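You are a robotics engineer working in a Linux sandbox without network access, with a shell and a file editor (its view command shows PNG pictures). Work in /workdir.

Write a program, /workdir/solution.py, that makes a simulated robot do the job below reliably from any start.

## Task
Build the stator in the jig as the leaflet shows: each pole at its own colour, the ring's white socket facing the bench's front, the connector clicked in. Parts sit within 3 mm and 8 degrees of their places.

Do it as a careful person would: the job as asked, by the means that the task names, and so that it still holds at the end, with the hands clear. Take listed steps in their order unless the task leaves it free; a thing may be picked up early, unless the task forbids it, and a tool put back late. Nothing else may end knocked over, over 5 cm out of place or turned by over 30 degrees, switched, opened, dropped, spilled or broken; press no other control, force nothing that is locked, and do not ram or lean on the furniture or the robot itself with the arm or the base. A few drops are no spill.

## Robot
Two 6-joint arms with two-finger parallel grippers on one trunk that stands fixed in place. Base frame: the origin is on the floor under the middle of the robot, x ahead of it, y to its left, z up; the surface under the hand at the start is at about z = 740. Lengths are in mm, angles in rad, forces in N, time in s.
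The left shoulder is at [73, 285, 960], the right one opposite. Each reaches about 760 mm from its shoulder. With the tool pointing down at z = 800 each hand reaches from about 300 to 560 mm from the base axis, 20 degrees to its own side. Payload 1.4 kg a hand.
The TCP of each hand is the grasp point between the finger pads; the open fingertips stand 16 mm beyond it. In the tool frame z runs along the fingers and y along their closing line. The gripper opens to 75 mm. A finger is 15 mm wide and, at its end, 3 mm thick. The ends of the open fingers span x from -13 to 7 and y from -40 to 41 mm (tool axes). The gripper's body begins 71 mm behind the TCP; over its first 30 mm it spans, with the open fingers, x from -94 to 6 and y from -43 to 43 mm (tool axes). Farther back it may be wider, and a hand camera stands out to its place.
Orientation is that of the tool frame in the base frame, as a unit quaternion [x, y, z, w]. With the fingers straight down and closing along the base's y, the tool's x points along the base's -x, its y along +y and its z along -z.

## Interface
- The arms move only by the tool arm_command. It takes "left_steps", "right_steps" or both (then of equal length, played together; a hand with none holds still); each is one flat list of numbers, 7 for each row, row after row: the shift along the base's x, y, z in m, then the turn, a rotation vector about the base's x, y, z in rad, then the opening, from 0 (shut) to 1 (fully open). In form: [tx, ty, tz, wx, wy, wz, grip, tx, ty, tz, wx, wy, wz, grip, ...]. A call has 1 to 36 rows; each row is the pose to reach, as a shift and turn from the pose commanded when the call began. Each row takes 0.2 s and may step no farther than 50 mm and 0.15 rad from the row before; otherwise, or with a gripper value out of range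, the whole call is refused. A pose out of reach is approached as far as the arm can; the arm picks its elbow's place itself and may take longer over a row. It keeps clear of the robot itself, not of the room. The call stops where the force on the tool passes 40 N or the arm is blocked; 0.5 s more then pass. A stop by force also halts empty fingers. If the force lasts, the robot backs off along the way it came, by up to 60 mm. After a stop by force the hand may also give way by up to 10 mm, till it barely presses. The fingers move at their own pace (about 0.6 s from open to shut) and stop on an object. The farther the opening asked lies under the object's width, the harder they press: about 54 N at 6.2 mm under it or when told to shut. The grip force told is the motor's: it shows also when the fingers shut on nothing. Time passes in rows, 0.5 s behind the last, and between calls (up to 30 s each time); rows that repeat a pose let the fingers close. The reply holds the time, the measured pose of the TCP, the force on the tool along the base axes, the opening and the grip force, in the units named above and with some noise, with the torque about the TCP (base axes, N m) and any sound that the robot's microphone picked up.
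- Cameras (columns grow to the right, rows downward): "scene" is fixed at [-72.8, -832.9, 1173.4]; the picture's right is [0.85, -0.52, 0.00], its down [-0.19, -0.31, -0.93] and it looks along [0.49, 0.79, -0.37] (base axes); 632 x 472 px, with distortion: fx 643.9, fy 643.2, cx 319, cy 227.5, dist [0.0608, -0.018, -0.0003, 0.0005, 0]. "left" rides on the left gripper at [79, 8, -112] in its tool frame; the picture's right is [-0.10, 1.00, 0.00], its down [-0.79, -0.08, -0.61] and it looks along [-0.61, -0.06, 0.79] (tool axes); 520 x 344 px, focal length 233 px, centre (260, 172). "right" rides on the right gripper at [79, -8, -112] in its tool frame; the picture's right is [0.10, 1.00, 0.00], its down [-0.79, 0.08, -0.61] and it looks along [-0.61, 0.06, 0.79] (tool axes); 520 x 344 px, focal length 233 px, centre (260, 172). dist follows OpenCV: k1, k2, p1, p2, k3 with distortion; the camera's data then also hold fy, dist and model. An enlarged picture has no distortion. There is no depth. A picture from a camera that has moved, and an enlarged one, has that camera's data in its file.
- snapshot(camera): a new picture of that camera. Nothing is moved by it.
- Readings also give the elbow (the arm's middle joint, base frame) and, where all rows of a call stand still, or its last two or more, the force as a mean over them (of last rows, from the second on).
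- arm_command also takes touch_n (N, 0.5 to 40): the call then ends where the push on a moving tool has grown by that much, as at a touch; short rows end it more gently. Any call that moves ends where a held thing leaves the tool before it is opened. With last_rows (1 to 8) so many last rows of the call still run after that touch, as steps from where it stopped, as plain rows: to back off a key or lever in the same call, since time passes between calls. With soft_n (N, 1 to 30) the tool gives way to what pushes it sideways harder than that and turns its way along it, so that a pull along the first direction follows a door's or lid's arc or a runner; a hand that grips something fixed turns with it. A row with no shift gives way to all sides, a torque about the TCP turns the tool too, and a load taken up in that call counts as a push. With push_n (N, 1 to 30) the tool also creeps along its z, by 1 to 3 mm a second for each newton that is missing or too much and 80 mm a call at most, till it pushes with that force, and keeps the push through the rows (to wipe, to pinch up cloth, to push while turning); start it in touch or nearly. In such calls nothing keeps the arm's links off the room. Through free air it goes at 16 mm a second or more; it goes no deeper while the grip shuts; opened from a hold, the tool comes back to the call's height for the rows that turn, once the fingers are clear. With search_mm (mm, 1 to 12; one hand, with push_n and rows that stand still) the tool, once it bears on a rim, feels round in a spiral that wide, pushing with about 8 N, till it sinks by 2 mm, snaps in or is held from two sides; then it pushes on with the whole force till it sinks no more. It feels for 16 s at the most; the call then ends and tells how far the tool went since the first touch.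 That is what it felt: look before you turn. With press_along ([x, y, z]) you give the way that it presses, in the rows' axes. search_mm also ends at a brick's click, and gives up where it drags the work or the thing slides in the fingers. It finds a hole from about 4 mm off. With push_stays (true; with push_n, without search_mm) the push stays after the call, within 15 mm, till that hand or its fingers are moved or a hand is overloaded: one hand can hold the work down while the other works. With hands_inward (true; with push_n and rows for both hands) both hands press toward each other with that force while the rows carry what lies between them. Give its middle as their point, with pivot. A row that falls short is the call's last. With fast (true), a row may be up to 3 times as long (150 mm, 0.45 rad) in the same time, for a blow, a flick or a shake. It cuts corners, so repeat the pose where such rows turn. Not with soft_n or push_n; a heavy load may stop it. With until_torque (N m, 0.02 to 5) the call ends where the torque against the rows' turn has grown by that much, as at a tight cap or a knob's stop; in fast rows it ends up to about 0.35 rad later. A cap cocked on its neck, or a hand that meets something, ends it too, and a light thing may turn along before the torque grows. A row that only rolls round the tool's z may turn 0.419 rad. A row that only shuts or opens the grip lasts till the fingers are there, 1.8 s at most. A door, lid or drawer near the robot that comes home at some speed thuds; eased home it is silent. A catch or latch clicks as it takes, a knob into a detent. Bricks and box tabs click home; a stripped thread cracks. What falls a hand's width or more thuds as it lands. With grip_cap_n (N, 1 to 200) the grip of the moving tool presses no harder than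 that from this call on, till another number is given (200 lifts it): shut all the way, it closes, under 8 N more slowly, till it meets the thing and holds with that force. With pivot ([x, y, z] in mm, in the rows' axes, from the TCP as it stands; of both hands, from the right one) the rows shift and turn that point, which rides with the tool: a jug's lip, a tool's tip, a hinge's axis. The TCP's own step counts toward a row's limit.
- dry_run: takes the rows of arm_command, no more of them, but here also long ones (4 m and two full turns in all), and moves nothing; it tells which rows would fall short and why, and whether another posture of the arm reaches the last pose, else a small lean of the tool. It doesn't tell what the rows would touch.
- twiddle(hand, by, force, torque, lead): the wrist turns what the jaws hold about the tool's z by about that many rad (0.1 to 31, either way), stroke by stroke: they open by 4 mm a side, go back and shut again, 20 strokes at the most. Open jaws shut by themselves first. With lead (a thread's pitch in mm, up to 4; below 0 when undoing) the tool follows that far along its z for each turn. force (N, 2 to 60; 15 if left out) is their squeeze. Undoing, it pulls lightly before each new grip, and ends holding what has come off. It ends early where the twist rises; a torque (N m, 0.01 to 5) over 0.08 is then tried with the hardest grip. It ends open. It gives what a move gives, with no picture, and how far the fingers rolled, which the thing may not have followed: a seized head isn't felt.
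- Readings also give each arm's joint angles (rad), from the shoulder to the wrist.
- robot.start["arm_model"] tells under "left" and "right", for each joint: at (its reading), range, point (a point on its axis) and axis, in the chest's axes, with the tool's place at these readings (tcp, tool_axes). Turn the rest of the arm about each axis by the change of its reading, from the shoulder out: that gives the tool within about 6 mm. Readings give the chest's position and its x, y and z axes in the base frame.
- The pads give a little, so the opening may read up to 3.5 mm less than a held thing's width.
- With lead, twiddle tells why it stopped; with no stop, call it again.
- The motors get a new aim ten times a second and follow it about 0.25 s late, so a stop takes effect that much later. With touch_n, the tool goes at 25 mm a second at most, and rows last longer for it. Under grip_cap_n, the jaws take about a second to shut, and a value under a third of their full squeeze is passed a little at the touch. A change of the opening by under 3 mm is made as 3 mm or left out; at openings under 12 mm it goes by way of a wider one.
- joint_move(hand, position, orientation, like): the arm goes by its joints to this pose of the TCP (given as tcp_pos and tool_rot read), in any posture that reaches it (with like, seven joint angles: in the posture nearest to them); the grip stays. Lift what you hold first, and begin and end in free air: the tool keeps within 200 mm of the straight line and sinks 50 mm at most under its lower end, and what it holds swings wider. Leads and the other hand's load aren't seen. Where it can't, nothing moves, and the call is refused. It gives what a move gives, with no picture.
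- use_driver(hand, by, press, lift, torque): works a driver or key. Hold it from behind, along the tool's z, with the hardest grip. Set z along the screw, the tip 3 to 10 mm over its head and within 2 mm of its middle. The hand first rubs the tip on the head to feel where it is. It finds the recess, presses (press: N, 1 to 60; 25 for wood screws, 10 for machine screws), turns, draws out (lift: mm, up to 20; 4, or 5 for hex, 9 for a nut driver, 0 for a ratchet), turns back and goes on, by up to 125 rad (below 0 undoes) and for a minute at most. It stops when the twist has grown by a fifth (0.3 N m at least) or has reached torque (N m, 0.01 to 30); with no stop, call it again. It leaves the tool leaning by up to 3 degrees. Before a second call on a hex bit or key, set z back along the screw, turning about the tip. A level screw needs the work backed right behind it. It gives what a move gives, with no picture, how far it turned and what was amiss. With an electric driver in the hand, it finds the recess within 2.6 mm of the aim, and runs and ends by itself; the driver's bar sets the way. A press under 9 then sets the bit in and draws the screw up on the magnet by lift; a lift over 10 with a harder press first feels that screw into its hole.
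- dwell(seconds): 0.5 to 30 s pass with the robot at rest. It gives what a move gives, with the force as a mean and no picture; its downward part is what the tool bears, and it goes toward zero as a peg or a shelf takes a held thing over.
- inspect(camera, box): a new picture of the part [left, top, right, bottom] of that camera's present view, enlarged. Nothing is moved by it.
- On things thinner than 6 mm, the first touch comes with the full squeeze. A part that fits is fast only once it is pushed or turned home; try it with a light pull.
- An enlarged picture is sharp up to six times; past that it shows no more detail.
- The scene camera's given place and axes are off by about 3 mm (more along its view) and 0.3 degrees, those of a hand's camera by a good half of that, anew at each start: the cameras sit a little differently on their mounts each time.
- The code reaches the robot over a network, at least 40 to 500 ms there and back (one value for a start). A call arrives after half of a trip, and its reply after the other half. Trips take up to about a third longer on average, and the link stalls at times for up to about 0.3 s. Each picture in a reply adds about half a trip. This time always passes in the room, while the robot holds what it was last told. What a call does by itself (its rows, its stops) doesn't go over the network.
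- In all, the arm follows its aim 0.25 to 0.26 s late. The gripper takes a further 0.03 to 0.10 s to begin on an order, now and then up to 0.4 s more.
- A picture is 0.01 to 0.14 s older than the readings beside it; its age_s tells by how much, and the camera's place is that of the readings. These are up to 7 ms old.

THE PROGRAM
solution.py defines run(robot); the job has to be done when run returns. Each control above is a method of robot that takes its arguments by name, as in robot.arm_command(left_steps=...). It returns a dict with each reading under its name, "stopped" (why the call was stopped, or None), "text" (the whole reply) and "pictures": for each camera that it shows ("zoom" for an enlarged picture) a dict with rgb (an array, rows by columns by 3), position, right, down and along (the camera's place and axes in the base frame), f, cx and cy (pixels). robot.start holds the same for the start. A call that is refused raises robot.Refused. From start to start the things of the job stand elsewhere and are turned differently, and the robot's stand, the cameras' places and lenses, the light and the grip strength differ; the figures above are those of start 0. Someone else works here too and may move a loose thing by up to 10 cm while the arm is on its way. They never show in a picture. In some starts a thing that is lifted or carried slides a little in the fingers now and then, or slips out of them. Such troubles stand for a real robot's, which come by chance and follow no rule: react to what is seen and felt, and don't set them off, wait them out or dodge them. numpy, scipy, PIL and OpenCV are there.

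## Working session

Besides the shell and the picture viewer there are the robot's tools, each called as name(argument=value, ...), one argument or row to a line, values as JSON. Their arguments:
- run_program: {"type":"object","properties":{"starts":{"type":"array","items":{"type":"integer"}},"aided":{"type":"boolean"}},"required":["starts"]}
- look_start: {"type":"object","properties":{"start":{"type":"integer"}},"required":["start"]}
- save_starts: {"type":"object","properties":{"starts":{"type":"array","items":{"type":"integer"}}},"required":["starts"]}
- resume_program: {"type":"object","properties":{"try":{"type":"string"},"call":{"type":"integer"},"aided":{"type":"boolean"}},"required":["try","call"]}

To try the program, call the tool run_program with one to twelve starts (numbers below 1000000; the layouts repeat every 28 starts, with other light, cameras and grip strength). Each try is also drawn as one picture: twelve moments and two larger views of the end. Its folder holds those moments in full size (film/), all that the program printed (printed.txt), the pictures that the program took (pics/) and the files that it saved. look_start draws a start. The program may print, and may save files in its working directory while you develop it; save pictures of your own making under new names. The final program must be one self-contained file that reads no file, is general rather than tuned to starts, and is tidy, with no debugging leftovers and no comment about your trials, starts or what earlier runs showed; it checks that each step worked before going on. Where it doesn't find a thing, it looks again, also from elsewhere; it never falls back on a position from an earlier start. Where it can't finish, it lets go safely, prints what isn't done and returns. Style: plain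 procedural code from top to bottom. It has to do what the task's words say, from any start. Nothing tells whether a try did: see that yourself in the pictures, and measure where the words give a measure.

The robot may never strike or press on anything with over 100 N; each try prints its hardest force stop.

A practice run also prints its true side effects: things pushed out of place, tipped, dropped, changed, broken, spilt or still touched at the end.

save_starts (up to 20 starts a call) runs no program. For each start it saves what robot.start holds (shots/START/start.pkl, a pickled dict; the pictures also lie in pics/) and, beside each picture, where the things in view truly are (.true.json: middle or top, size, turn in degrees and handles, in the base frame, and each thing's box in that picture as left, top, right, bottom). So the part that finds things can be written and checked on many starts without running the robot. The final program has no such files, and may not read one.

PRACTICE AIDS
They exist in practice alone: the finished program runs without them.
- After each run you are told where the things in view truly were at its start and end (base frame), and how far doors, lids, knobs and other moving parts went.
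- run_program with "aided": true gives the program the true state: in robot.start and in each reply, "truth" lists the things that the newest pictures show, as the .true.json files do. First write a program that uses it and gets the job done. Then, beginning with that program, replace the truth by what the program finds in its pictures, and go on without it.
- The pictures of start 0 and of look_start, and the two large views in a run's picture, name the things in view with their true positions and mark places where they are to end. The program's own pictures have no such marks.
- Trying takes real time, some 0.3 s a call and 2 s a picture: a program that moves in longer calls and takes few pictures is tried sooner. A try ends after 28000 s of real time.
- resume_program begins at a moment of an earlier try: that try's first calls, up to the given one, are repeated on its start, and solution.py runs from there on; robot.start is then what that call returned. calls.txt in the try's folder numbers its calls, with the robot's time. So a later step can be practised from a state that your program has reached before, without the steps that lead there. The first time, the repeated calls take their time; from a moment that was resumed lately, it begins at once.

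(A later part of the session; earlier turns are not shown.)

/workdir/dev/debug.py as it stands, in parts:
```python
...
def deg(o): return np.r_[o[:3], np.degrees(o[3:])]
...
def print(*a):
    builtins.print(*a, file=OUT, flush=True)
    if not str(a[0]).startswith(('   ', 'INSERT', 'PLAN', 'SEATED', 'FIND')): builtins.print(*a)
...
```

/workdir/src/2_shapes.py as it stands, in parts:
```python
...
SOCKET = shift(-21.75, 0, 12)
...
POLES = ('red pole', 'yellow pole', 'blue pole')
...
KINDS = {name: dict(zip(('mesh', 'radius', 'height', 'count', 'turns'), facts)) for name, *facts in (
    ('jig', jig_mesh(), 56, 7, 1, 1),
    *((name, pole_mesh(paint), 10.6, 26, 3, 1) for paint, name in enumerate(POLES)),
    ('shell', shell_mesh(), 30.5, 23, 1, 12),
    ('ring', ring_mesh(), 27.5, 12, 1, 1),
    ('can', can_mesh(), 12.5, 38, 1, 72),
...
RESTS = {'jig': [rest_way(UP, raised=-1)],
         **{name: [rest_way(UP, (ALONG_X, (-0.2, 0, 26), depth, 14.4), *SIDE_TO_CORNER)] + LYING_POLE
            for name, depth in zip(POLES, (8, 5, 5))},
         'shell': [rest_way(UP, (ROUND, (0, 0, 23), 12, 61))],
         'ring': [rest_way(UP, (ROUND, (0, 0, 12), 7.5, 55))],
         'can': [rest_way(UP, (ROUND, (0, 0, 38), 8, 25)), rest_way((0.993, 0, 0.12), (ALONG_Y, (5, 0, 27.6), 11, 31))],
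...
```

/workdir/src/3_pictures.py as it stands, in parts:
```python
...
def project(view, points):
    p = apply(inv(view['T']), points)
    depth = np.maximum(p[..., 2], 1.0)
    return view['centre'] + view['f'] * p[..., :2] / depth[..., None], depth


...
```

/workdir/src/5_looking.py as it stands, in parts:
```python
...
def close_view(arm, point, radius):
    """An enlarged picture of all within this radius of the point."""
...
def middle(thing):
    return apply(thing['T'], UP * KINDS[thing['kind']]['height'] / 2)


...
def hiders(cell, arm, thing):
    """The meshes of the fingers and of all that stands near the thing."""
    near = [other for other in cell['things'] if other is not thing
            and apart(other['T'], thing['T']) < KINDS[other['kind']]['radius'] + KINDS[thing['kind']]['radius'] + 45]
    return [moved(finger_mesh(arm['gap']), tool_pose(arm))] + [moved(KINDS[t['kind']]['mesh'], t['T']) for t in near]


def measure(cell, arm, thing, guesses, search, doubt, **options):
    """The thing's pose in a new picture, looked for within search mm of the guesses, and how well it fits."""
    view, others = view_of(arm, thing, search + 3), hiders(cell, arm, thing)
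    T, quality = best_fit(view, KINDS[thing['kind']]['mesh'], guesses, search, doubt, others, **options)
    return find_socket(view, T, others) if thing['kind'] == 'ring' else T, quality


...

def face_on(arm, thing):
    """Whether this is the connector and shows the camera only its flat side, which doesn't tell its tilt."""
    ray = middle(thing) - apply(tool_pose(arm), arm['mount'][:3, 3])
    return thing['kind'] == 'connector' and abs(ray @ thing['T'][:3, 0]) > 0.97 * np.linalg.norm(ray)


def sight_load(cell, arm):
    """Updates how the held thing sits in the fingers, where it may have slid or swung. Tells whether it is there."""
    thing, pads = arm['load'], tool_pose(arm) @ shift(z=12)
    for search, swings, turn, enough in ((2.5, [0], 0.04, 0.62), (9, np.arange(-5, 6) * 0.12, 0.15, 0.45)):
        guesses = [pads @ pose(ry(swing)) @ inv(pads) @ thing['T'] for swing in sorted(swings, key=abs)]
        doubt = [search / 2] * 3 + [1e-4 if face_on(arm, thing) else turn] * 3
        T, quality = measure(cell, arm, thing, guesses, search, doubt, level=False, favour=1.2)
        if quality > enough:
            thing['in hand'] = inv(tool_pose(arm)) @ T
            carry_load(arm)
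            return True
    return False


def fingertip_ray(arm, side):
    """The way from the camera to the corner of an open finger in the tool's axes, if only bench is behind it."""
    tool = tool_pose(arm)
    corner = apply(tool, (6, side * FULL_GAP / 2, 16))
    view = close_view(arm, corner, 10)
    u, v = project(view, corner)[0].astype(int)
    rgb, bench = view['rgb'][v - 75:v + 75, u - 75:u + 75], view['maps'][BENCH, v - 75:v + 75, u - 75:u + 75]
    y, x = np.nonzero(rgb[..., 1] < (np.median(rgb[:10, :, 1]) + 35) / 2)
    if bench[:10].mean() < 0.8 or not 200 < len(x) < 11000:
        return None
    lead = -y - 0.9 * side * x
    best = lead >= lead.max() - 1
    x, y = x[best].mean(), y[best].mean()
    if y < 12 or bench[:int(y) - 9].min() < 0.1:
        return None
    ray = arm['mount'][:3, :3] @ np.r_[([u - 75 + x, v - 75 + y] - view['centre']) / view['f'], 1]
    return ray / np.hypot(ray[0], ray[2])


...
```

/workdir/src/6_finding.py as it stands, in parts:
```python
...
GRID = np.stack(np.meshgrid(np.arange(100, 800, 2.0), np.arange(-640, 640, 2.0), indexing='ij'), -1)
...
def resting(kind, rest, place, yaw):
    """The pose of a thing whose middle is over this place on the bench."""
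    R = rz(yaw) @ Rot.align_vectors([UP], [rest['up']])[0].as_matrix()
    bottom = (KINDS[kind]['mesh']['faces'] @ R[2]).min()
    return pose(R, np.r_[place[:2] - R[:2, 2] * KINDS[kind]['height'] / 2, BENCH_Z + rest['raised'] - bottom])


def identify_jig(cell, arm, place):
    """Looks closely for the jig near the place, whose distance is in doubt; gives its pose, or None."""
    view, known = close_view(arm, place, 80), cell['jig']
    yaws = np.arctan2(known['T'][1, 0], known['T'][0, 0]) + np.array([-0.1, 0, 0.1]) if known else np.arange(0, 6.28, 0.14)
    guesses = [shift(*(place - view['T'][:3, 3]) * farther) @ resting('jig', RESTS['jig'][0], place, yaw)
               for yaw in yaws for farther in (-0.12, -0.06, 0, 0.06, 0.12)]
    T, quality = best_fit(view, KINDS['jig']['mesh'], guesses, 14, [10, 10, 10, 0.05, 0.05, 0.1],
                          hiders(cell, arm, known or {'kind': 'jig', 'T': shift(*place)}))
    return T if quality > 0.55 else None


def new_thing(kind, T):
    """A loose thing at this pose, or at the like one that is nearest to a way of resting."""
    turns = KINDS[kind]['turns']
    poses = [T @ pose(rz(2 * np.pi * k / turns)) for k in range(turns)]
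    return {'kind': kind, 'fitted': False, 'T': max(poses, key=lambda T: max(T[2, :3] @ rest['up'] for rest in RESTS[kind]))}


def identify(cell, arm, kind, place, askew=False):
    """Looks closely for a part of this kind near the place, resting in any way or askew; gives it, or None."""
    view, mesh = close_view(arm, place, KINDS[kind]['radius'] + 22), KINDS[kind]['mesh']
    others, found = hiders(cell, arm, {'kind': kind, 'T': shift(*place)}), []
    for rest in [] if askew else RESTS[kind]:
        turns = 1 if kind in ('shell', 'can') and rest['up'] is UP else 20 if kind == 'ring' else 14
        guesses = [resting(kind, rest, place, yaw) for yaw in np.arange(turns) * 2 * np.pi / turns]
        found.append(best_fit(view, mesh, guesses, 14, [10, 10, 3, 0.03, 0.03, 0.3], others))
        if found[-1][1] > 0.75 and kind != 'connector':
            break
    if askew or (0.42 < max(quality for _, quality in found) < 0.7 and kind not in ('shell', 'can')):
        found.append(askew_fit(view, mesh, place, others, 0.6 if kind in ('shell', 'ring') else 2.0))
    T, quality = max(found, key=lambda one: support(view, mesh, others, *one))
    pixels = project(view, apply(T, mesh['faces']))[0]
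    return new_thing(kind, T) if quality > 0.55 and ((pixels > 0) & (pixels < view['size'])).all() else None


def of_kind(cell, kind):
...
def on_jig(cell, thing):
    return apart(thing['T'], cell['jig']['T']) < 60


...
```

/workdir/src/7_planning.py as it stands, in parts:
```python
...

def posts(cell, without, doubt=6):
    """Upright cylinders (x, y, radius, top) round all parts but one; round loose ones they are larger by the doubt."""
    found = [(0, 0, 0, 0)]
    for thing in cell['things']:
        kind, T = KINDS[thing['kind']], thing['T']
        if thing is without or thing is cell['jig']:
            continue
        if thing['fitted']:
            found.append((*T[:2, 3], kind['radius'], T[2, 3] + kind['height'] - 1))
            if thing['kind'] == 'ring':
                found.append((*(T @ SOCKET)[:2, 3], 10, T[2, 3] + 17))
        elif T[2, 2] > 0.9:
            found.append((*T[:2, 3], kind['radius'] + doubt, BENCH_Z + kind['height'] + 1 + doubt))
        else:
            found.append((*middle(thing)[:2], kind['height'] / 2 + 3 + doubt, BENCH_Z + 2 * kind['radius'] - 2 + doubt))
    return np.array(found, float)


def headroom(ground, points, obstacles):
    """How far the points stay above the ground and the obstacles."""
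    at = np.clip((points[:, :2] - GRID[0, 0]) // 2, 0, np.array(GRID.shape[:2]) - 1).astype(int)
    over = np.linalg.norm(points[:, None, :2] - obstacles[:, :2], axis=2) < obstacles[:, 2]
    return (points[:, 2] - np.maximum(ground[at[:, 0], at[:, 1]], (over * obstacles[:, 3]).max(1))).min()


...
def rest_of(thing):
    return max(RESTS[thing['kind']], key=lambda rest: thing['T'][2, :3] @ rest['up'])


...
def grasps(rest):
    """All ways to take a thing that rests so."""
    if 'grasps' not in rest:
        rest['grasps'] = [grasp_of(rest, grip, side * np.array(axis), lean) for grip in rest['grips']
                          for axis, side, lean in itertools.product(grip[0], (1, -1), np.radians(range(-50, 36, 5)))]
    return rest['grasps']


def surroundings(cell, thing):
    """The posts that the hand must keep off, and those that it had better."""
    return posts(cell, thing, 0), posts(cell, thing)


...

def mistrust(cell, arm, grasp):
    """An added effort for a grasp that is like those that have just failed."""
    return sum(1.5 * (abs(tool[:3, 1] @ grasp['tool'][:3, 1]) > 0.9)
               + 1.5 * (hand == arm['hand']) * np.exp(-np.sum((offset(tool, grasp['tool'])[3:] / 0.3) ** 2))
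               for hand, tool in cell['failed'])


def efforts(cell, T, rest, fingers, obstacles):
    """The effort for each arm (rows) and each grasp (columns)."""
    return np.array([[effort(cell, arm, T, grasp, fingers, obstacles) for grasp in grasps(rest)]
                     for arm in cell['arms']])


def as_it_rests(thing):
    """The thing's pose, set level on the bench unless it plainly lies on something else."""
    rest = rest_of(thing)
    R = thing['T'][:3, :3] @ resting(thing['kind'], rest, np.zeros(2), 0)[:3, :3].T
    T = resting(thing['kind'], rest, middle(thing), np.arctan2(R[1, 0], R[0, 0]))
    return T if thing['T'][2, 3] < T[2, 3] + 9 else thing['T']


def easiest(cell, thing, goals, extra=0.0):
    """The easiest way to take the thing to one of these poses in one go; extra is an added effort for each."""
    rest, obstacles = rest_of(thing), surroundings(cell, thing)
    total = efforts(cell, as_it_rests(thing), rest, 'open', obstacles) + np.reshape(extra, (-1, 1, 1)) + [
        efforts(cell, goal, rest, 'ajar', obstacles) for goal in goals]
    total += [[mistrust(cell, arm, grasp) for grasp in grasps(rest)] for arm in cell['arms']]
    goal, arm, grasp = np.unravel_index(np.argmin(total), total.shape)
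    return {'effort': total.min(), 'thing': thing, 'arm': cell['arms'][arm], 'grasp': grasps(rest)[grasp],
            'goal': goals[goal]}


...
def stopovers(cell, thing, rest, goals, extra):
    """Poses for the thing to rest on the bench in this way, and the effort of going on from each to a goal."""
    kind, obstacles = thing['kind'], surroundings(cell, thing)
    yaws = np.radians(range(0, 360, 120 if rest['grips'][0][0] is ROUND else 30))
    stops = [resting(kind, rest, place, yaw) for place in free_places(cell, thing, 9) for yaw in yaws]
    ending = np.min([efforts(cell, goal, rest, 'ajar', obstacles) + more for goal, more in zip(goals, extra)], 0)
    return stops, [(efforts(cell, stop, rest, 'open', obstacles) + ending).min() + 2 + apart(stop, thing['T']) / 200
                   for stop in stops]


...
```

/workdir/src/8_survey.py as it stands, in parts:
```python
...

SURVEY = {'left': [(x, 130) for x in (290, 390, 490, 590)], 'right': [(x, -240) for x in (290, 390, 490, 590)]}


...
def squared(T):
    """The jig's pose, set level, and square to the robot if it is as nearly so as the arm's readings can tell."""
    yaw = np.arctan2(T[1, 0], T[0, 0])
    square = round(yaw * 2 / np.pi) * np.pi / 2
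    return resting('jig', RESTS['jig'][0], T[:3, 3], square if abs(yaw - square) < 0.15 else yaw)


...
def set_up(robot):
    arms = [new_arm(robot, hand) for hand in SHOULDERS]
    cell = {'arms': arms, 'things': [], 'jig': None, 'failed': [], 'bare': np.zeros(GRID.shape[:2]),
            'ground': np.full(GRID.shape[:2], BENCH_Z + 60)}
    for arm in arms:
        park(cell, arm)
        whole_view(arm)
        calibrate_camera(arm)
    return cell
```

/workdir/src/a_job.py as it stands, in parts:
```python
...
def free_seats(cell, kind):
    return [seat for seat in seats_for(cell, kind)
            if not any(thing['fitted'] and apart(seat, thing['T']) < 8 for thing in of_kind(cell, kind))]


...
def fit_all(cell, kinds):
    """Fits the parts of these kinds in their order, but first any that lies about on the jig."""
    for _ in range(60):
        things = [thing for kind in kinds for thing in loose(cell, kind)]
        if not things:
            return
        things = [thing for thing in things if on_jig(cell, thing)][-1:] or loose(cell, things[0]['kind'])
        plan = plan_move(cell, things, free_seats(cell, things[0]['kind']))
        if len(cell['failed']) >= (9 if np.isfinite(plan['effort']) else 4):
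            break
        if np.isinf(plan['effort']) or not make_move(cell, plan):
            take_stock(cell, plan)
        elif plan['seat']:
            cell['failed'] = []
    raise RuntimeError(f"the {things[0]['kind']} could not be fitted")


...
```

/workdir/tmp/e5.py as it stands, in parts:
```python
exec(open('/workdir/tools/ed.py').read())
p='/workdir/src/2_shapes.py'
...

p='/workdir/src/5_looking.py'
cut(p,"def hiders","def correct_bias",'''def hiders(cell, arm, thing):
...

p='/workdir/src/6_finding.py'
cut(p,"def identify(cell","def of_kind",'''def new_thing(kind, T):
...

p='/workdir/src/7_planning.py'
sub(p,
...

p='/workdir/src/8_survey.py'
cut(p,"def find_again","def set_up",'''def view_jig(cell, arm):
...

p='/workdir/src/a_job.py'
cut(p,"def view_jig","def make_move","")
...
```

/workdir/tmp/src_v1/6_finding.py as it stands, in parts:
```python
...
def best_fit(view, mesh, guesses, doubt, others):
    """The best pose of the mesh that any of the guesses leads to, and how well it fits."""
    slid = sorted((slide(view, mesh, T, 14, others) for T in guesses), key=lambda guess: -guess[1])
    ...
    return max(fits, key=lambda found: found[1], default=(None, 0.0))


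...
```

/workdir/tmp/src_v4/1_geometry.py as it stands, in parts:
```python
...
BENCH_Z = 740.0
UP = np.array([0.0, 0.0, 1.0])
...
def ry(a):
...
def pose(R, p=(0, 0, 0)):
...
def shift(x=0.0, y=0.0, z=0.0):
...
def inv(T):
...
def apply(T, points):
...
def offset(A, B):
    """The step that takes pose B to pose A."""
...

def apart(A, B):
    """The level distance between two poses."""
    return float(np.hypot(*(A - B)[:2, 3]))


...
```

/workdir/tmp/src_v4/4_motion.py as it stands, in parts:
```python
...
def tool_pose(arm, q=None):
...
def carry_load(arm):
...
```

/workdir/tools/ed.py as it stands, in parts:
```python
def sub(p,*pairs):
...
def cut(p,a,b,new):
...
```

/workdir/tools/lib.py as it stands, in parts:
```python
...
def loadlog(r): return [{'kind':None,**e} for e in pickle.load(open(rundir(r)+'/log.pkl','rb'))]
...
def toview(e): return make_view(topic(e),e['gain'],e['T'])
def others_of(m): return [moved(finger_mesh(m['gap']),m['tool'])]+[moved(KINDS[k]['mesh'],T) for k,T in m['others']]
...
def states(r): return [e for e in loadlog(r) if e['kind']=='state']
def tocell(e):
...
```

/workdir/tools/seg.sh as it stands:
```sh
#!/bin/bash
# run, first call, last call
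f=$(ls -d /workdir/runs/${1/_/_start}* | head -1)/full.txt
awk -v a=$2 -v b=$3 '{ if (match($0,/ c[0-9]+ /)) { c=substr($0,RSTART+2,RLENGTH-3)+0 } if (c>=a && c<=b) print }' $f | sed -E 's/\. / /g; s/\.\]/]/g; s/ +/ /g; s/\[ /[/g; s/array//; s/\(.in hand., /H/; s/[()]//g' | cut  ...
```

```bash
cd /workdir && tools/seg.sh 025_9 205 270 140 | grep -E 'at #|dip|move' | cut -c1-100; echo;  tools/seg.sh 025_9 345 447 140 | grep -E -B1 -A4 'dip' | grep -E 'at #|dip|move' | cut -c1-100
```

```text
 at #122 [1.15 -0.21 8.29 -0.09 1.35 0.04] 
 at #124 [0.57 0.79 8.49 0.23 1.48 0.65] 
 dip c213 5.5 [-1 7 0 -1 0 0]
 at #126 [-0.46 -0.65 5.64 -0.33 1.78 0.6 ] 
 move c216 t=327.2 right rows 4 to [521.54 -85.21 796.2 ] err [0 -10 -6 15 -2 -2] [0.06 0.51 6.15] g
 at #128 [0.99 0.55 5.75 -0.03 0.05 0.14] 
 at #130 [-0.04 -0.41 6.3 -0.25 0.1 -0.19] 
 at #132 [-0.09 0.25 6.48 -0.1 0.11 0.5 ] 
 at #134 [1.25 0.23 8.19 0.01 -0.29 0.64] 
 dip c228 5.4 [0 2 11 -2 0 0]
 at #136 [-0.36 -1.5 6.19 -0.4 0.18 0.75] 
 move c231 t=341.4 right rows 4 to [522.47 -84.77 797.72] err [1 -12 -8 14 2 5] [0.98 0.67 7.43] gap
 at #138 [0.63 0.1 5.84 -0.19 -0.24 -0.41] 
 at #140 [1.77 2.02 10.85 0.45 -0.66 -0.21] 
 at #142 [-0.8 -0.84 7.61 -0.1 -0.5 -0.38] 
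 at #144 [1.45 1.28 8.12 0.24 -0.71 -0.23] 
 dip c243 5.3 [0 6 0 -2 0 0]
 at #146 [0.8 0.72 6.19 0.41 -0.41 -0.2 ] 
 move c246 t=355.6 right rows 4 to [521.65 -85.32 796.83] err [0 -18 7 1 1 4] [0.22 0.28 6.51] gap 1
 at #148 [0.87 0.76 6.19 0.31 -0.44 -0.29] 
 at #150 [1.16 0.34 8.79 0.55 -0.93 0.85] 
 dip c252 5.8 [0 5 3 0 0 0]
 at #152 [-0.1 -1.15 6.36 0.22 -0.68 0.8 ] 
 move c255 t=364.3 right rows 4 to [521.45 -86.38 796.49] err [-1 -16 5 7 1 -5] [-0.04 -0.81 6.05] g
 at #154 [0.45 0.37 6.2 0.04 -0.23 0.33] 
 at #156 [0.12 0.49 8.75 0.07 -0.19 -0.36] 
 at #158 [0.19 1.01 8.83 0.19 -0.28 0.34] 
 dip c264 5.8 [0 5 1 -2 0 1]
 at #160 [-0.57 0.17 6.37 0.35 -0.01 0.22] 
 move c267 t=375.9 right rows 4 to [522.16 -84.69 797.14] err [-0 -14 -3 10 -3 1] [0.65 0.68 6.93] g
 at #162 [0.27 1.2 6.26 0.42 -0.01 0.03] 
 move c270 t=383.2 right rows 24 to [340.27 -132.47 792.58] err [2 -4 6 4 3 2] [-2.75 -1.37 -0.33] g

 at #211 [1.11 0.78 9.83 0.32 0.99 1.08] 
 dip c354 6.8 [0 9 0 2 -1 0]
 at #213 [0.04 -0.8 7.34 -0.17 1.36 1.02] 
 move c357 t=496.6 right rows 4 to [524.56 -82.22 797.45] err [2 -11 -7 0 -7 -3] [3.23 3.63 7.16] ga
 at #229 [0.37 0.02 8.28 0.78 -0.59 0.02] 
 dip c381 5.3 [0 2 2 -5 -1 0]
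 at #231 [0.33 0.36 7.55 0.85 -0.66 -0 ] 
 move c384 t=521.8 right rows 4 to [524.05 -84.37 796.38] err [-1 -9 -7 4 -2 0] [2.64 1.37 6.04] gap
 at #245 [1.29 1.53 10.74 0.4 -0.54 0.44] 
 dip c405 7.7 [0 11 0 -2 -2 0]
 at #247 [0.08 0.44 6.29 0.23 -0.29 0.32] 
 move c408 t=544.4 right rows 4 to [521.63 -84.93 796.11] err [1 -17 3 6 -0 1] [0.2 0.79 7.04] gap 1
 at #255 [1.58 0.55 9.43 0.52 -0.89 0.46] 
 dip c420 6.4 [1 5 0 -2 0 0]
 at #257 [0.89 0.41 7.08 0.52 -0.83 0.41] 
 move c423 t=558.8 right rows 4 to [522.82 -86.34 795.95] err [-2 -12 -2 7 1 0] [1.42 -0.53 6.03] ga
 at #269 [0.42 0.88 8.82 0.44 -0.49 0.6 ] 
 dip c441 5.8 [-1 7 0 -2 -1 0]
 at #271 [-0.38 0.34 6.37 0.44 -0.34 0.64] 
 move c444 t=579.1 right rows 4 to [520.69 -84.55 795.12] err [2 -18 9 2 -2 1] [-0.77 1.07 6.14] gap
```

```bash
cd /workdir && tools/seg.sh 025_9 188 232 140 | grep -E 'yellow' | cut -c1-110 | head -14; python3 tools/see.py 025_9 3 1.0 123 127 147r 148 159r 230r
```

```text
PLAN c188 yellow pole [385.54 64.86 753.58] up [0 0 1] right seat [522.77 -82.61 754 ] effort 1.18 z [-0.01 0.
 #111 yellow pole q=0.88 [-3.27 5.51 0.71 0.68 0.76 0.11] 
 #112 yellow pole q=0.92 [-0.72 1.21 -0.57 -0.22 -0.07 0.28] 
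 #113 yellow pole q=0.90 [-0.85 0.48 -0.89 -0.15 -0.03 0.04] 
 #114 yellow pole q=0.89 [-0.29 -0.02 0.06 -0.06 0.86 0.16] H[6.12, 0.09, 37.96]
 #115 yellow pole q=0.83 [0.11 0.19 -0.07 0.23 -0.27 0.11] H[5.93, 0.05, 38.08]
 #117 yellow pole q=0.87 [0.01 0.02 -0.01 0 -0.01 -0.03] H[5.91, 0.05, 38.1 ]
 #119 yellow pole q=0.93 [-0.11 -0.07 -0.02 -0.11 0.29 0.13] H[6.01, 0.13, 38.09]
 #121 yellow pole q=0.98 [-0.07 -0.44 0.38 -0.24 -0.17 -0.27] H[6.33, 0.05, 37.61]
 #123 yellow pole q=0.95 [-0.04 -0.17 0.17 -0.01 -0.01 0.01] H[6.46, 0.03, 37.39]
 #125 yellow pole q=0.94 [-0.14 -0.46 0.34 -0.25 0.13 -0.05] H[6.83, 0.01, 36.94]
 #127 yellow pole q=0.94 [-0.13 -0.19 0.1 -0.16 0.22 0 ] H[7.01, 0.07, 36.78]
 #129 yellow pole q=0.95 [-0.02 -0.2 0.14 -0.15 -0.06 -0.05] H[7.16, 0.02, 36.6 ]
 #131 yellow pole q=0.94 [-0.03 -0.06 0.03 -0.07 0.03 -0.06] H[7.22, 0.03, 36.56]
```

View /workdir/tmp/a.png

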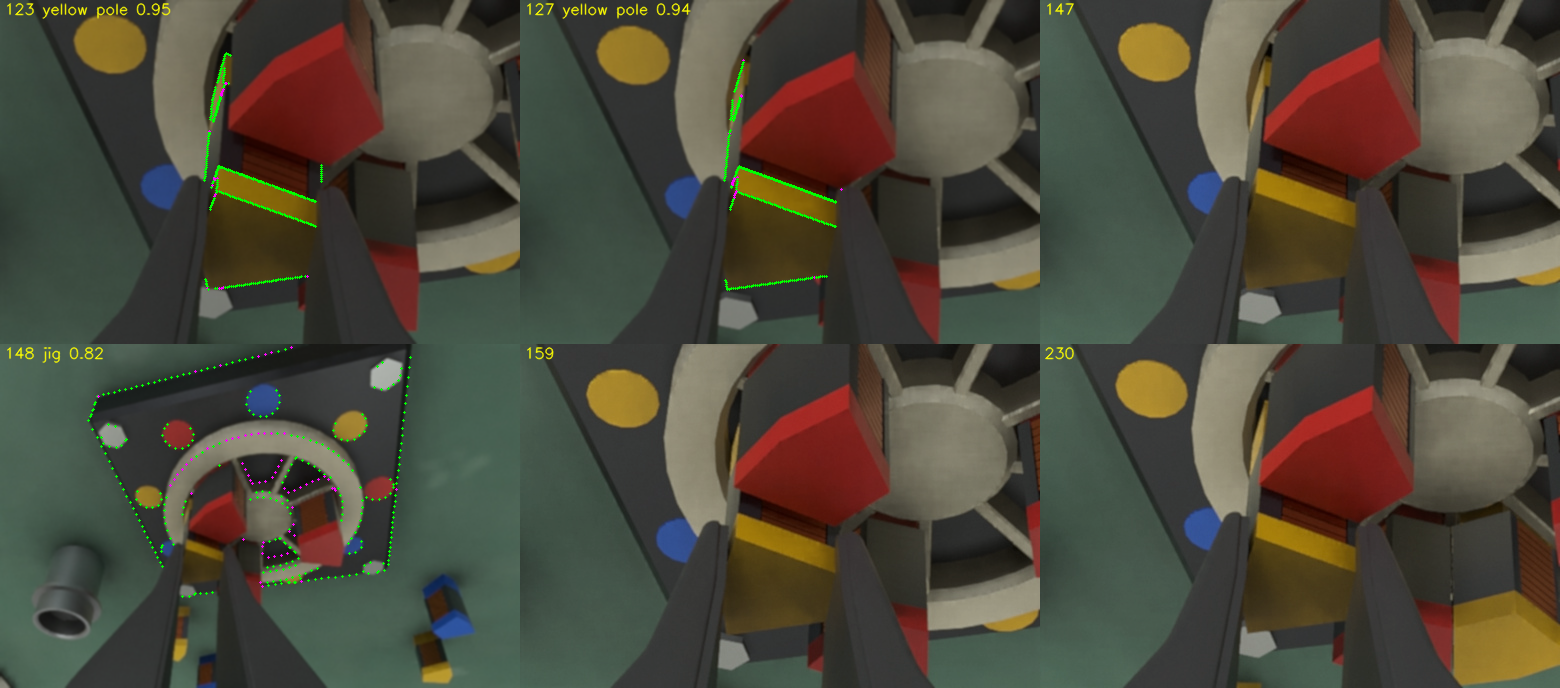

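```bash
cd /workdir && cat > tmp/t7.py <<'E'
exec(open('/workdir/tools/lib.py').read())
import collections
D=collections.defaultdict(list)
for d in sorted(glob.glob('/workdir/runs/02[45]_*')):
    r=d.split('/')[-1]; L=loadlog(r); P={e['n']:e for e in L if e['kind']=='pic'}; seqs=[]; cur=[]
    for m in L:
        if m['kind']=='measure' and m['what']!='jig' and not (m['what']=='ring' and not m.get('held') and cur and cur[0]['what']=='connector'):
            jig=[T for k,T in m['others'] if k=='jig']
            if m.get('held') and jig and apart(jig[0],m['T'])<45: cur.append(m)
            elif cur: seqs.append(cur); cur=[]
    for s in seqs:
        if len(s)<3: continue
        a,b=s[0],s[-1]; Ha,Hb=(inv(m['tool'])@m['T'] for m in (a,b)); cam=(inv(a['tool'])@P[a['n']]['T'])[:3,3]; ray=Ha[:3,3]-cam; ray/=np.linalg.norm(ray)
        o=offset(Hb,Ha); D[a['what']].append((o[:3]@ray,np.degrees(o[4])))
for k,v in D.items():
    v=np.array(v); print(k,len(v),'ray',np.percentile(v[:,0],[0,5,25,50,75,95,100]),'swing',np.percentile(v[:,1],[0,5,25,50,75,95,100]))
E
python3 tmp/t7.py
```

```text
red pole 44 ray [-1.16 -0.84 -0.4  -0.22 -0.04  0.32  1.17] swing [-2.66 -1.13 -0.09  0.02  0.18  0.69  0.84]
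yellow pole 41 ray [-2.96 -2.25 -0.55 -0.22  0.01  0.12  0.46] swing [-1.2  -0.54 -0.25 -0.03  0.18  2.26  7.  ]
blue pole 33 ray [-2.11 -1.81 -0.62 -0.17  0.01  0.23  0.66] swing [-1.16 -0.91 -0.27  0.05  0.45  0.96  4.16]
shell 10 ray [-0.21 -0.15 -0.03  0.14  0.25  0.88  1.26] swing [-4.6  -3.57 -0.86 -0.62  0.07  0.3   0.43]
ring 10 ray [-0.23 -0.23 -0.18 -0.13 -0.09  0.02  0.09] swing [-0.44 -0.23  0.04  0.06  0.15  0.28  0.36]
can 10 ray [-0.84 -0.81 -0.75 -0.66 -0.56 -0.25 -0.2 ] swing [-0.21 -0.11  0.08  0.23  0.33  0.57  0.59]
connector 11 ray [-1.4  -1.06 -0.31 -0.02  0.06  0.98  1.81] swing [-8.45 -7.66 -0.   -0.    0.3   0.72  0.78]
```

```bash
cd /workdir && cat > tmp/t8.py <<'E'
exec(open('/workdir/tools/lib.py').read())
cell=tocell([e for e in states('025_29') if e['call']==319][0]); cell['wide ground']=cell['wide ground'].astype(float)
th=cell['things'][-1]; print(th['kind'],th['T'],as_it_rests(th)[:3,3],rest_of(th)['up'])
print([(t['kind'][:3],t['fitted'],middle(t)) for t in cell['things'] if on_jig(cell,t)])
rest=rest_of(th); ob=surroundings(cell,th); G=grasps(rest)
e=efforts(cell,as_it_rests(th),rest,'open',ob); print(e[:,:36].round(0))
for s in free_seats(cell,th['kind']): print(s[:3,3],efforts(cell,s,rest,'ajar',ob)[:,:36].round(0))
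print([round(headroom(cell['ground'],apply(th['T'],g['open']),ob[0]),1) for g in G[:36]])
E
python3 tmp/t8.py
```

```text
yellow pole [[   0.94    0.34   -0.01  456.99]
 [  -0.31    0.87    0.37 -157.42]
 [   0.13   -0.35    0.93  755.24]
 [   0.      0.      0.      1.  ]] [ 456.99 -157.42  755.24] [0. 0. 1.]
[('jig', False, array([ 437.18, -149.16,  757.5 ])), ('yel', True, array([ 433.57, -129.61,  766.59])), ('red', True, array([ 447.44, -132.09,  766.19])), ('red', True, array([ 416.35, -149.13,  766.82])), ('red', True, array([ 447.25, -167.02,  766.18])), ('yel', False, array([ 456.9 , -152.61,  767.32]))]
[[inf inf inf inf inf inf inf inf inf inf inf inf inf inf inf inf inf inf inf inf inf inf inf inf inf inf inf inf inf inf inf inf inf inf inf inf]
 [inf inf inf inf inf inf inf inf inf inf inf inf inf inf inf inf inf inf inf inf inf inf inf inf inf inf inf inf inf inf inf inf inf inf inf inf]]
[ 421.74 -162.11  754.  ] [[inf inf inf inf inf inf inf inf inf inf inf inf inf inf inf inf inf inf  3.  3.  2.  2.  3. 11. inf inf inf inf inf inf inf inf inf inf inf inf]
 [inf inf inf inf inf inf inf inf inf inf  0.  0.  0.  1.  1.  1. inf inf  3.  3.  2.  2.  1.  1.  1.  0. inf inf inf inf inf inf  1. inf inf inf]]
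[ 456.11 -156.05  754.  ] [[inf inf inf inf inf inf inf inf inf inf inf inf inf inf inf inf inf inf inf inf inf inf inf inf inf inf inf inf inf inf inf inf inf inf inf inf]
 [inf inf inf inf inf inf inf inf inf inf inf inf inf inf inf inf inf inf  3.  3.  2.  2.  1.  1.  1.  0. inf inf inf inf inf inf inf inf inf inf]]
[np.float64(-15.6), np.float64(-3.5), np.float64(-1.6), np.float64(-1.2), np.float64(-0.7), np.float64(-0.4), np.float64(-7.1), np.float64(-7.4), np.float64(-7.7), np.float64(-8.0), np.float64(-8.3), np.float64(-7.6), np.float64(-6.8), np.float64(-6.1), np.float64(-5.5), np.float64(-5.3), np.float64(-5.1), np.float64(-4.8), np.float64(-3.0), np.float64(-3.3), np.float64(-3.6), np.float64(-3.8), np.float64(-4.1), np.float64(-3.9), np.float64(-4.5), np.float64(-5.3), np.float64(-6.0), np.float64(-6.8), np.float64(-7.5), np.float64(-7.2), np.float64(-6.5), np.float64(-4.7), np.float64(-5.3), np.float64(-10.8), np.float64(-18.9), np.float64(-27.0)]
```

```bash
cd /workdir && grep -E 'identify shell' runs/025_start28/full.txt; python3 tools/see.py 025_28 4 0.75 $(grep -E 'identify shell' runs/025_start28/full.txt | grep -o '#[0-9]*' | cut -c2- | head -4) whole; python3 -c "
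import cv2; a=cv2.imread('/workdir/tmp/a.png'); print(a.shape); cv2.imwrite('/workdir/tmp/a.png',cv2.resize(a,None,fx=0.7,fy=0.7,interpolation=cv2.INTER_AREA))"
```

```text
    #19 identify shell [666.  84. 763.] False [0.07]
    #31 identify shell [ 510. -108.  763.] False [0.14]
    #33 identify shell [ 270. -344.  763.] False [0.69]
    #37 identify shell [ 592. -372.  763.] False [0.07]
    #51 identify shell [ 274. -354.  763.] False [0.9]
    #59 identify shell [ 554. -330.  763.] False [0.07]
(2064, 1560, 3)
```

View /workdir/tmp/a.png

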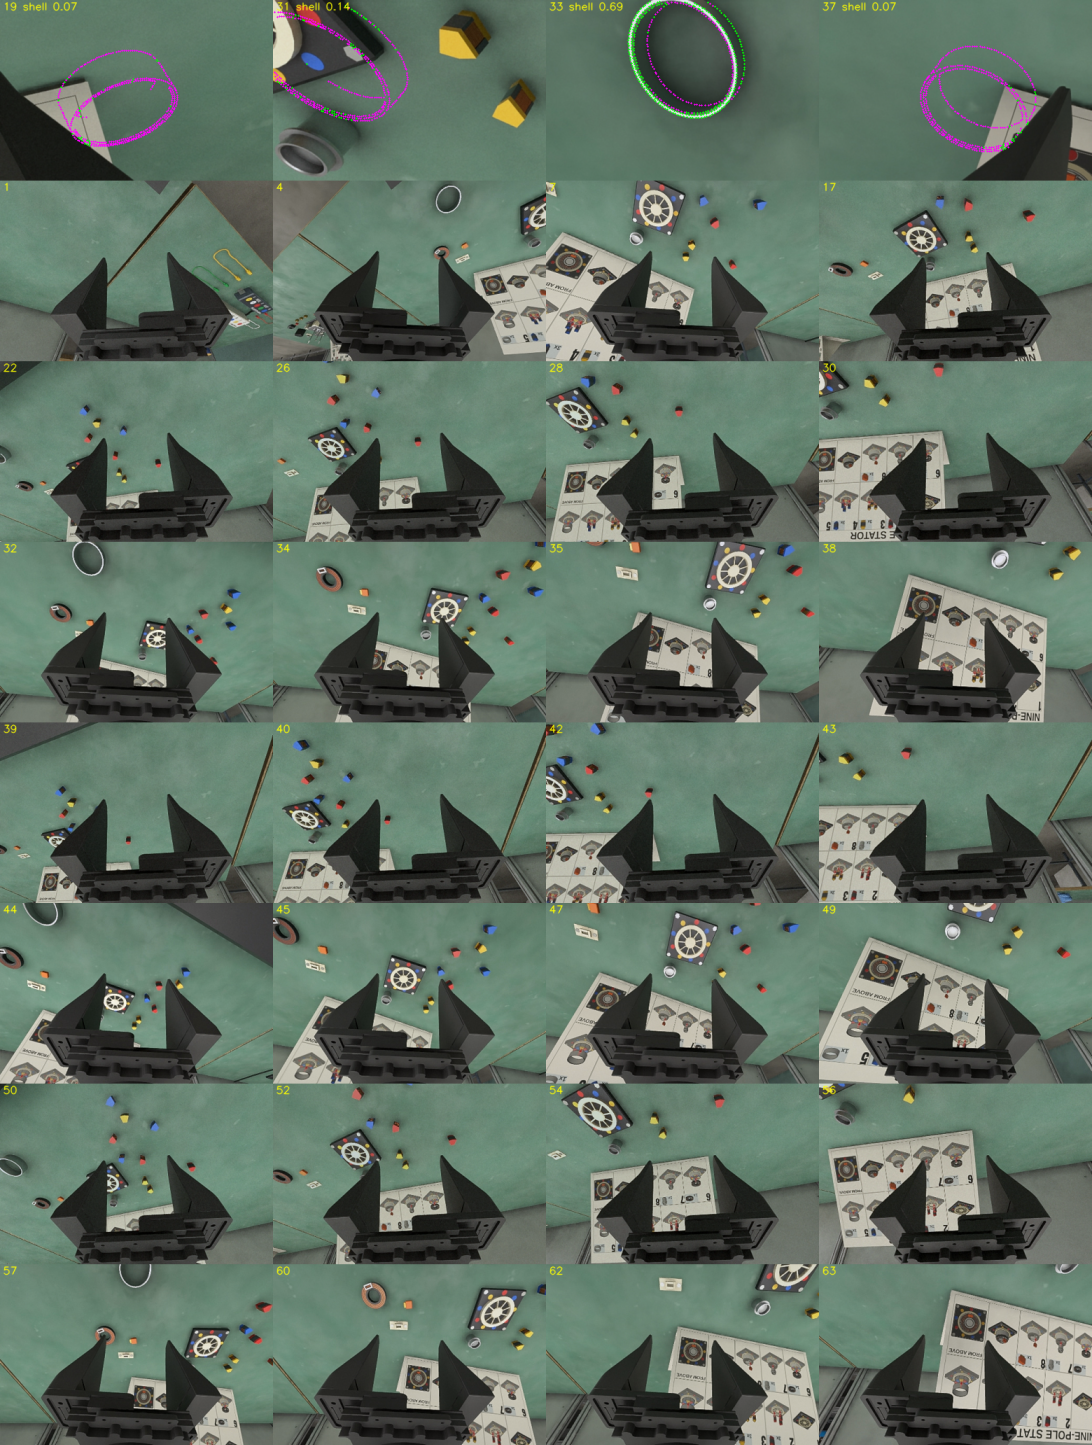

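```bash
cd /workdir && for d in runs/02[345]*; do grep -m1 'identify jig' $d/full.txt | grep -o '\[[0-9. ]*\]$'; done | tr '\n' ' '; python3 - <<'E'
exec(open('tools/ed.py').read())
cut('src/6_finding.py',"def identify_jig(","def new_thing",'''def identify_jig(cell, arm, place):
    """Looks closely for the jig near the place, whose distance is in doubt; gives its pose, or None."""
    view, known, found = close_view(arm, place, 80), cell['jig'], []
    others = hiders(cell, arm, known or {'kind': 'jig', 'T': shift(*place)})
    for yaw in [yaw_of(known['T'])] if known else np.arange(16) * np.pi / 8:
        guesses = [shift(*(place - view['T'][:3, 3]) * farther) @ resting('jig', RESTS['jig'][0], place, yaw + turn)
                   for turn in (0, -0.12, 0.12) for farther in (0, -0.12, -0.06, 0.06, 0.12)]
        found.append(best_fit(view, KINDS['jig']['mesh'], guesses, 14, [10, 10, 10, 0.05, 0.05, 0.1], others))
    T, quality = max(found, key=lambda one: one[1])
    return T if quality > (0.55 if known else 0.73) else None


''')
sub('src/6_finding.py',("""    pixels = project(view, apply(T, mesh['faces']))[0]
    return new_thing(kind, T) if quality > 0.55 and ((pixels > 0) & (pixels < view['size'])).all() else None
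""","""    pixels = project(view, apply(T, mesh['faces']))[0]
    whole = ((pixels > 0) & (pixels < view['size'])).all(-1).mean() > 0.85
    return new_thing(kind, T) if quality > 0.55 and whole else None
"""))
sub('src/1_geometry.py',("def apart(",'''def yaw_of(T):
    return np.arctan2(T[1, 0], T[0, 0])


def apart('''))
sub('src/8_survey.py',("yaw = np.arctan2(T[1, 0], T[0, 0])","yaw = yaw_of(T)"),
("""SURVEY = {'left': [(x, 130) for x in (290, 390, 490, 590)], 'right': [(x, -240) for x in (290, 390, 490, 590)]}
""","""SURVEY = {'left': [(590, 130), (490, 130), (390, 130), (290, 130), (220, 200)],
          'right': [(590, -240), (490, -240), (390, -240), (290, -240), (220, -340)]}
"""))
sub('src/7_planning.py',("np.arctan2(R[1, 0], R[0, 0]))\n    return T if","yaw_of(R))\n    return T if"))
cut('src/7_planning.py',"def posts(","def headroom",'''def posts(cell, without, tight=False):
    """Upright cylinders (x, y, radius, top) for all parts but one; unless tight, with room for doubt."""
    found, doubt = [(0, 0, 0, 0)], 0 if tight else 6
    for thing in cell['things']:
        kind, T = KINDS[thing['kind']], thing['T']
        if thing is without or thing is cell['jig']:
            continue
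        if thing['fitted']:
            slim = tight and thing['kind'] in POLES
            found.append((*T[:2, 3], kind['radius'] - 4 * slim, T[2, 3] + kind['height'] - 1))
            if thing['kind'] == 'ring':
                found.append((*(T @ SOCKET)[:2, 3], 10, T[2, 3] + 17))
        elif T[2, 2] > 0.9:
            found.append((*T[:2, 3], kind['radius'] + doubt, BENCH_Z + kind['height'] + 1 + doubt))
        else:
            found.append((*middle(thing)[:2], kind['height'] / 2 + 3 + doubt, BENCH_Z + 2 * kind['radius'] - 2 + doubt))
    return np.array(found, float)


''')
cut('src/7_planning.py',"def mistrust(","def efforts",'''def mistrust(cell, rest):
    """An added effort for each arm and grasp, as far as they are like those that have just failed."""
    return np.array([[sum(1.5 * (abs(tool[:3, 1] @ grasp['tool'][:3, 1]) > 0.9)
                          + 1.5 * (hand == arm['hand']) * np.exp(-np.sum((offset(tool, grasp['tool'])[3:] / 0.3) ** 2))
                          for hand, tool in cell['failed']) for grasp in grasps(rest)] for arm in cell['arms']])


''')
sub('src/7_planning.py',("posts(cell, thing, 0), posts","posts(cell, thing, tight=True), posts"),
("    total += [[mistrust(cell, arm, grasp) for grasp in grasps(rest)] for arm in cell['arms']]\n","    total += mistrust(cell, rest)\n"),
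("""    return stops, [(efforts(cell, stop, rest, 'open', obstacles) + ending).min() + 2 + apart(stop, thing['T']) / 200
""","""    ending += mistrust(cell, rest) + 2 + 2 * cell['stopovers']
    return stops, [(efforts(cell, stop, rest, 'open', obstacles) + ending).min() + apart(stop, thing['T']) / 200
"""))
sub('src/8_survey.py',("""'failed': [], 'bare': np.zeros(GRID.shape[:2]),
            'ground'""","""'failed': [], 'stopovers': 0,
            'bare': np.zeros(GRID.shape[:2]), 'ground'"""))
sub('src/a_job.py',("""            cell['failed'] = []
""","""            cell['failed'] = []
        cell['stopovers'] = 0 if plan['seat'] else cell['stopovers'] + 1
"""))
cut('src/5_looking.py',"def sight_load(","def fingertip_ray",'''def keep_distance(arm, T):
    """A held pole's newly seen pose, moved along the line of sight no farther than a slide in the fingers would
    explain. Among its neighbours, too little of it shows to tell its distance."""
    before, now = apply(arm['load']['T'], 23 * UP), apply(T, 23 * UP)
    ray = line_of_sight(arm, now)
    along, across = (now - before) @ ray, (now - before) @ np.cross(ray, tool_pose(arm)[:3, 1])
    most = 2 * max(abs(across) - 0.2, 0)
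    return shift(*ray * (np.clip(along, -most, most) - along)) @ T


def sight_load(cell, arm):
    """Updates how the held thing sits in the fingers, where it may have slid or swung. Tells whether it is there."""
    thing, pads = arm['load'], tool_pose(arm) @ shift(z=12)
    hemmed_in = thing['kind'] in POLES and on_jig(cell, thing) and (thing['T'] - cell['jig']['T'])[2, 3] < 25
    for search, swings, turn, enough in ((2.5, [0], 0.04, 0.62), (9, np.arange(-5, 6) * 0.12, 0.15, 0.45)):
        guesses = [pads @ pose(ry(swing)) @ inv(pads) @ thing['T'] for swing in sorted(swings, key=abs)]
        doubt = [search / 2] * 3 + [1e-4 if face_on(arm, thing) else turn] * 3
        T, quality = measure(cell, arm, thing, guesses, search, doubt, level=False, favour=1.2)
        if quality > enough:
            thing['in hand'] = inv(tool_pose(arm)) @ (keep_distance(arm, T) if hemmed_in else T)
            carry_load(arm)
            return True
    return False


''')
cut('src/5_looking.py',"def face_on(","def keep_distance",'''def line_of_sight(arm, point):
    ray = point - apply(tool_pose(arm), arm['mount'][:3, 3])
    return ray / np.linalg.norm(ray)


def face_on(arm, thing):
    """Whether this is the connector and shows the camera only its flat side, which doesn't tell its tilt."""
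    return thing['kind'] == 'connector' and abs(line_of_sight(arm, middle(thing)) @ thing['T'][:3, 0]) > 0.97


''')
E
cat > tmp/t9.py <<'E'
exec(open('/workdir/tools/lib.py').read())
for r,a,b in (('025_9',114,162),('025_9',200,272),('025_29',160,176)):
    L=loadlog(r); P={e['n']:e for e in L if e['kind']=='pic'}; H=None; out=[]
    for m in L:
        if m['kind']=='measure' and m.get('held') and a<=m['n']<=b:
            v=toview(P[m['n']]); tool=m['tool']; jig=[T for k,T in m['others'] if k=='jig']
            if H is None: H=inv(tool)@m['T']; H0=H; continue
            T0=tool@H; T,q=best_fit(v,KINDS[m['what']]['mesh'],[T0],2.5,m['doubt'],others_of(m),level=False,favour=1.2)
            arm=dict(load=dict(T=T0),hand=m['hand'],q=m['joints'],bias=m['bias'],mount=inv(tool)@v['T'])
            if T0[2,3]<779: T=keep_distance(arm,T)
            H=inv(tool)@T; o=deg(offset(H,H0)); oo=deg(offset(inv(tool)@m['T'],H0))
            out.append(f"{m['n']} h{T[2,3]-754:.1f}/{m['T'][2,3]-754:.1f} q{q:.2f} {o[[0,2,4]]}/{oo[[0,2,4]]}")
    print(r); print('\n'.join(out[:6]+out[6::4]))
E
python3 tmp/t9.py
```

```text
[0.87] [0.87] [0.88] [0.84] [0.89] [0.88] [0.86] [0.88] [0.84] [0.86] [0.83] [0.88] [0.86] [0.88] [0.84] [0.87] [0.86] [0.87] [0.62] [0.89] [0.88] [0.86] 025_9
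115 h35.1/35.1 q0.89 [-0.21  0.17 -0.32]/[-0.19  0.13 -0.31]
117 h34.7/34.7 q0.89 [-0.22  0.17 -0.29]/[-0.21  0.14 -0.31]
119 h12.9/12.9 q0.93 [-0.13  0.17 -0.12]/[-0.11  0.14 -0.11]
121 h8.4/8.8 q0.96 [-0.08  0.14  0.05]/[ 0.22 -0.35  0.05]
123 h7.9/8.5 q0.95 [-0.11  0.14 -0.01]/[ 0.34 -0.56  0.07]
125 h4.7/5.6 q0.94 [-0.08  0.13  0.1 ]/[ 0.71 -1.02  0.34]
127 h3.9/4.9 q0.94 [-0.    0.11  0.27]/[ 0.9  -1.18  0.57]
135 h3.5/4.7 q0.95 [0.02 0.1  0.33]/[ 1.07 -1.42  0.64]
143 h7.5/8.5 q0.96 [0.19 0.07 0.72]/[ 1.18 -1.26  1.23]
151 h4.8/5.9 q0.95 [0.05 0.05 0.52]/[ 1.08 -1.44  0.84]
159 h5.2/6.5 q0.95 [-0.05  0.02  0.42]/[ 1.14 -1.71  0.76]
025_9
202 h37.0/37.0 q0.85 [ 0.   -0.01  0.01]/[ 0.   -0.02 -0.01]
204 h13.7/13.7 q0.91 [ 0.12 -0.03  0.25]/[ 0.18 -0.14  0.23]
206 h13.8/13.8 q0.82 [ 0.09 -0.02  0.18]/[ 0.14 -0.09  0.19]
208 h10.3/10.5 q0.95 [ 0.13 -0.04  0.31]/[ 0.33 -0.35  0.31]
210 h9.2/9.9 q0.94 [ 0.21 -0.06  0.53]/[ 0.78 -0.9   0.65]
212 h5.0/6.1 q0.94 [ 0.22 -0.08  0.58]/[ 1.19 -1.51  0.82]
214 h6.5/7.4 q0.88 [ 0.16 -0.05  0.4 ]/[ 1.16 -1.35  0.95]
222 h6.4/7.7 q0.92 [ 0.27 -0.08  0.69]/[ 1.46 -1.77  1.07]
230 h5.7/7.0 q0.93 [ 0.26 -0.09  0.67]/[ 1.43 -1.73  1.09]
238 h5.6/6.7 q0.94 [ 0.21 -0.07  0.55]/[ 1.32 -1.61  0.97]
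246 h4.6/5.8 q0.93 [ 0.19 -0.08  0.54]/[ 1.36 -1.73  0.94]
254 h8.1/9.3 q0.95 [ 0.13 -0.06  0.36]/[ 1.35 -1.65  1.02]
262 h7.3/8.6 q0.92 [ 0.15 -0.1   0.51]/[ 1.38 -1.82  0.92]
270 h4.3/5.7 q0.96 [ 0.06 -0.11  0.39]/[ 1.35 -1.9   0.83]
025_29
163 h35.6/35.6 q0.92 [ 0.07 -0.07  0.02]/[ 0.07 -0.08  0.02]
165 h35.3/35.3 q0.92 [ 0.07 -0.07  0.02]/[ 0.08 -0.08  0.02]
167 h13.1/13.1 q0.94 [ 0.08 -0.06  0.03]/[ 0.07 -0.05  0.01]
169 h9.3/9.4 q0.98 [ 0.1  -0.06  0.05]/[ 0.14 -0.13  0.04]
171 h9.4/9.5 q0.98 [ 0.11 -0.06  0.05]/[ 0.14 -0.11  0.04]
173 h9.5/9.5 q0.97 [ 0.12 -0.06  0.06]/[ 0.16 -0.13  0.05]
175 h3.9/4.0 q0.96 [ 0.05 -0.02 -0.11]/[ 0.13 -0.15 -0.12]
```

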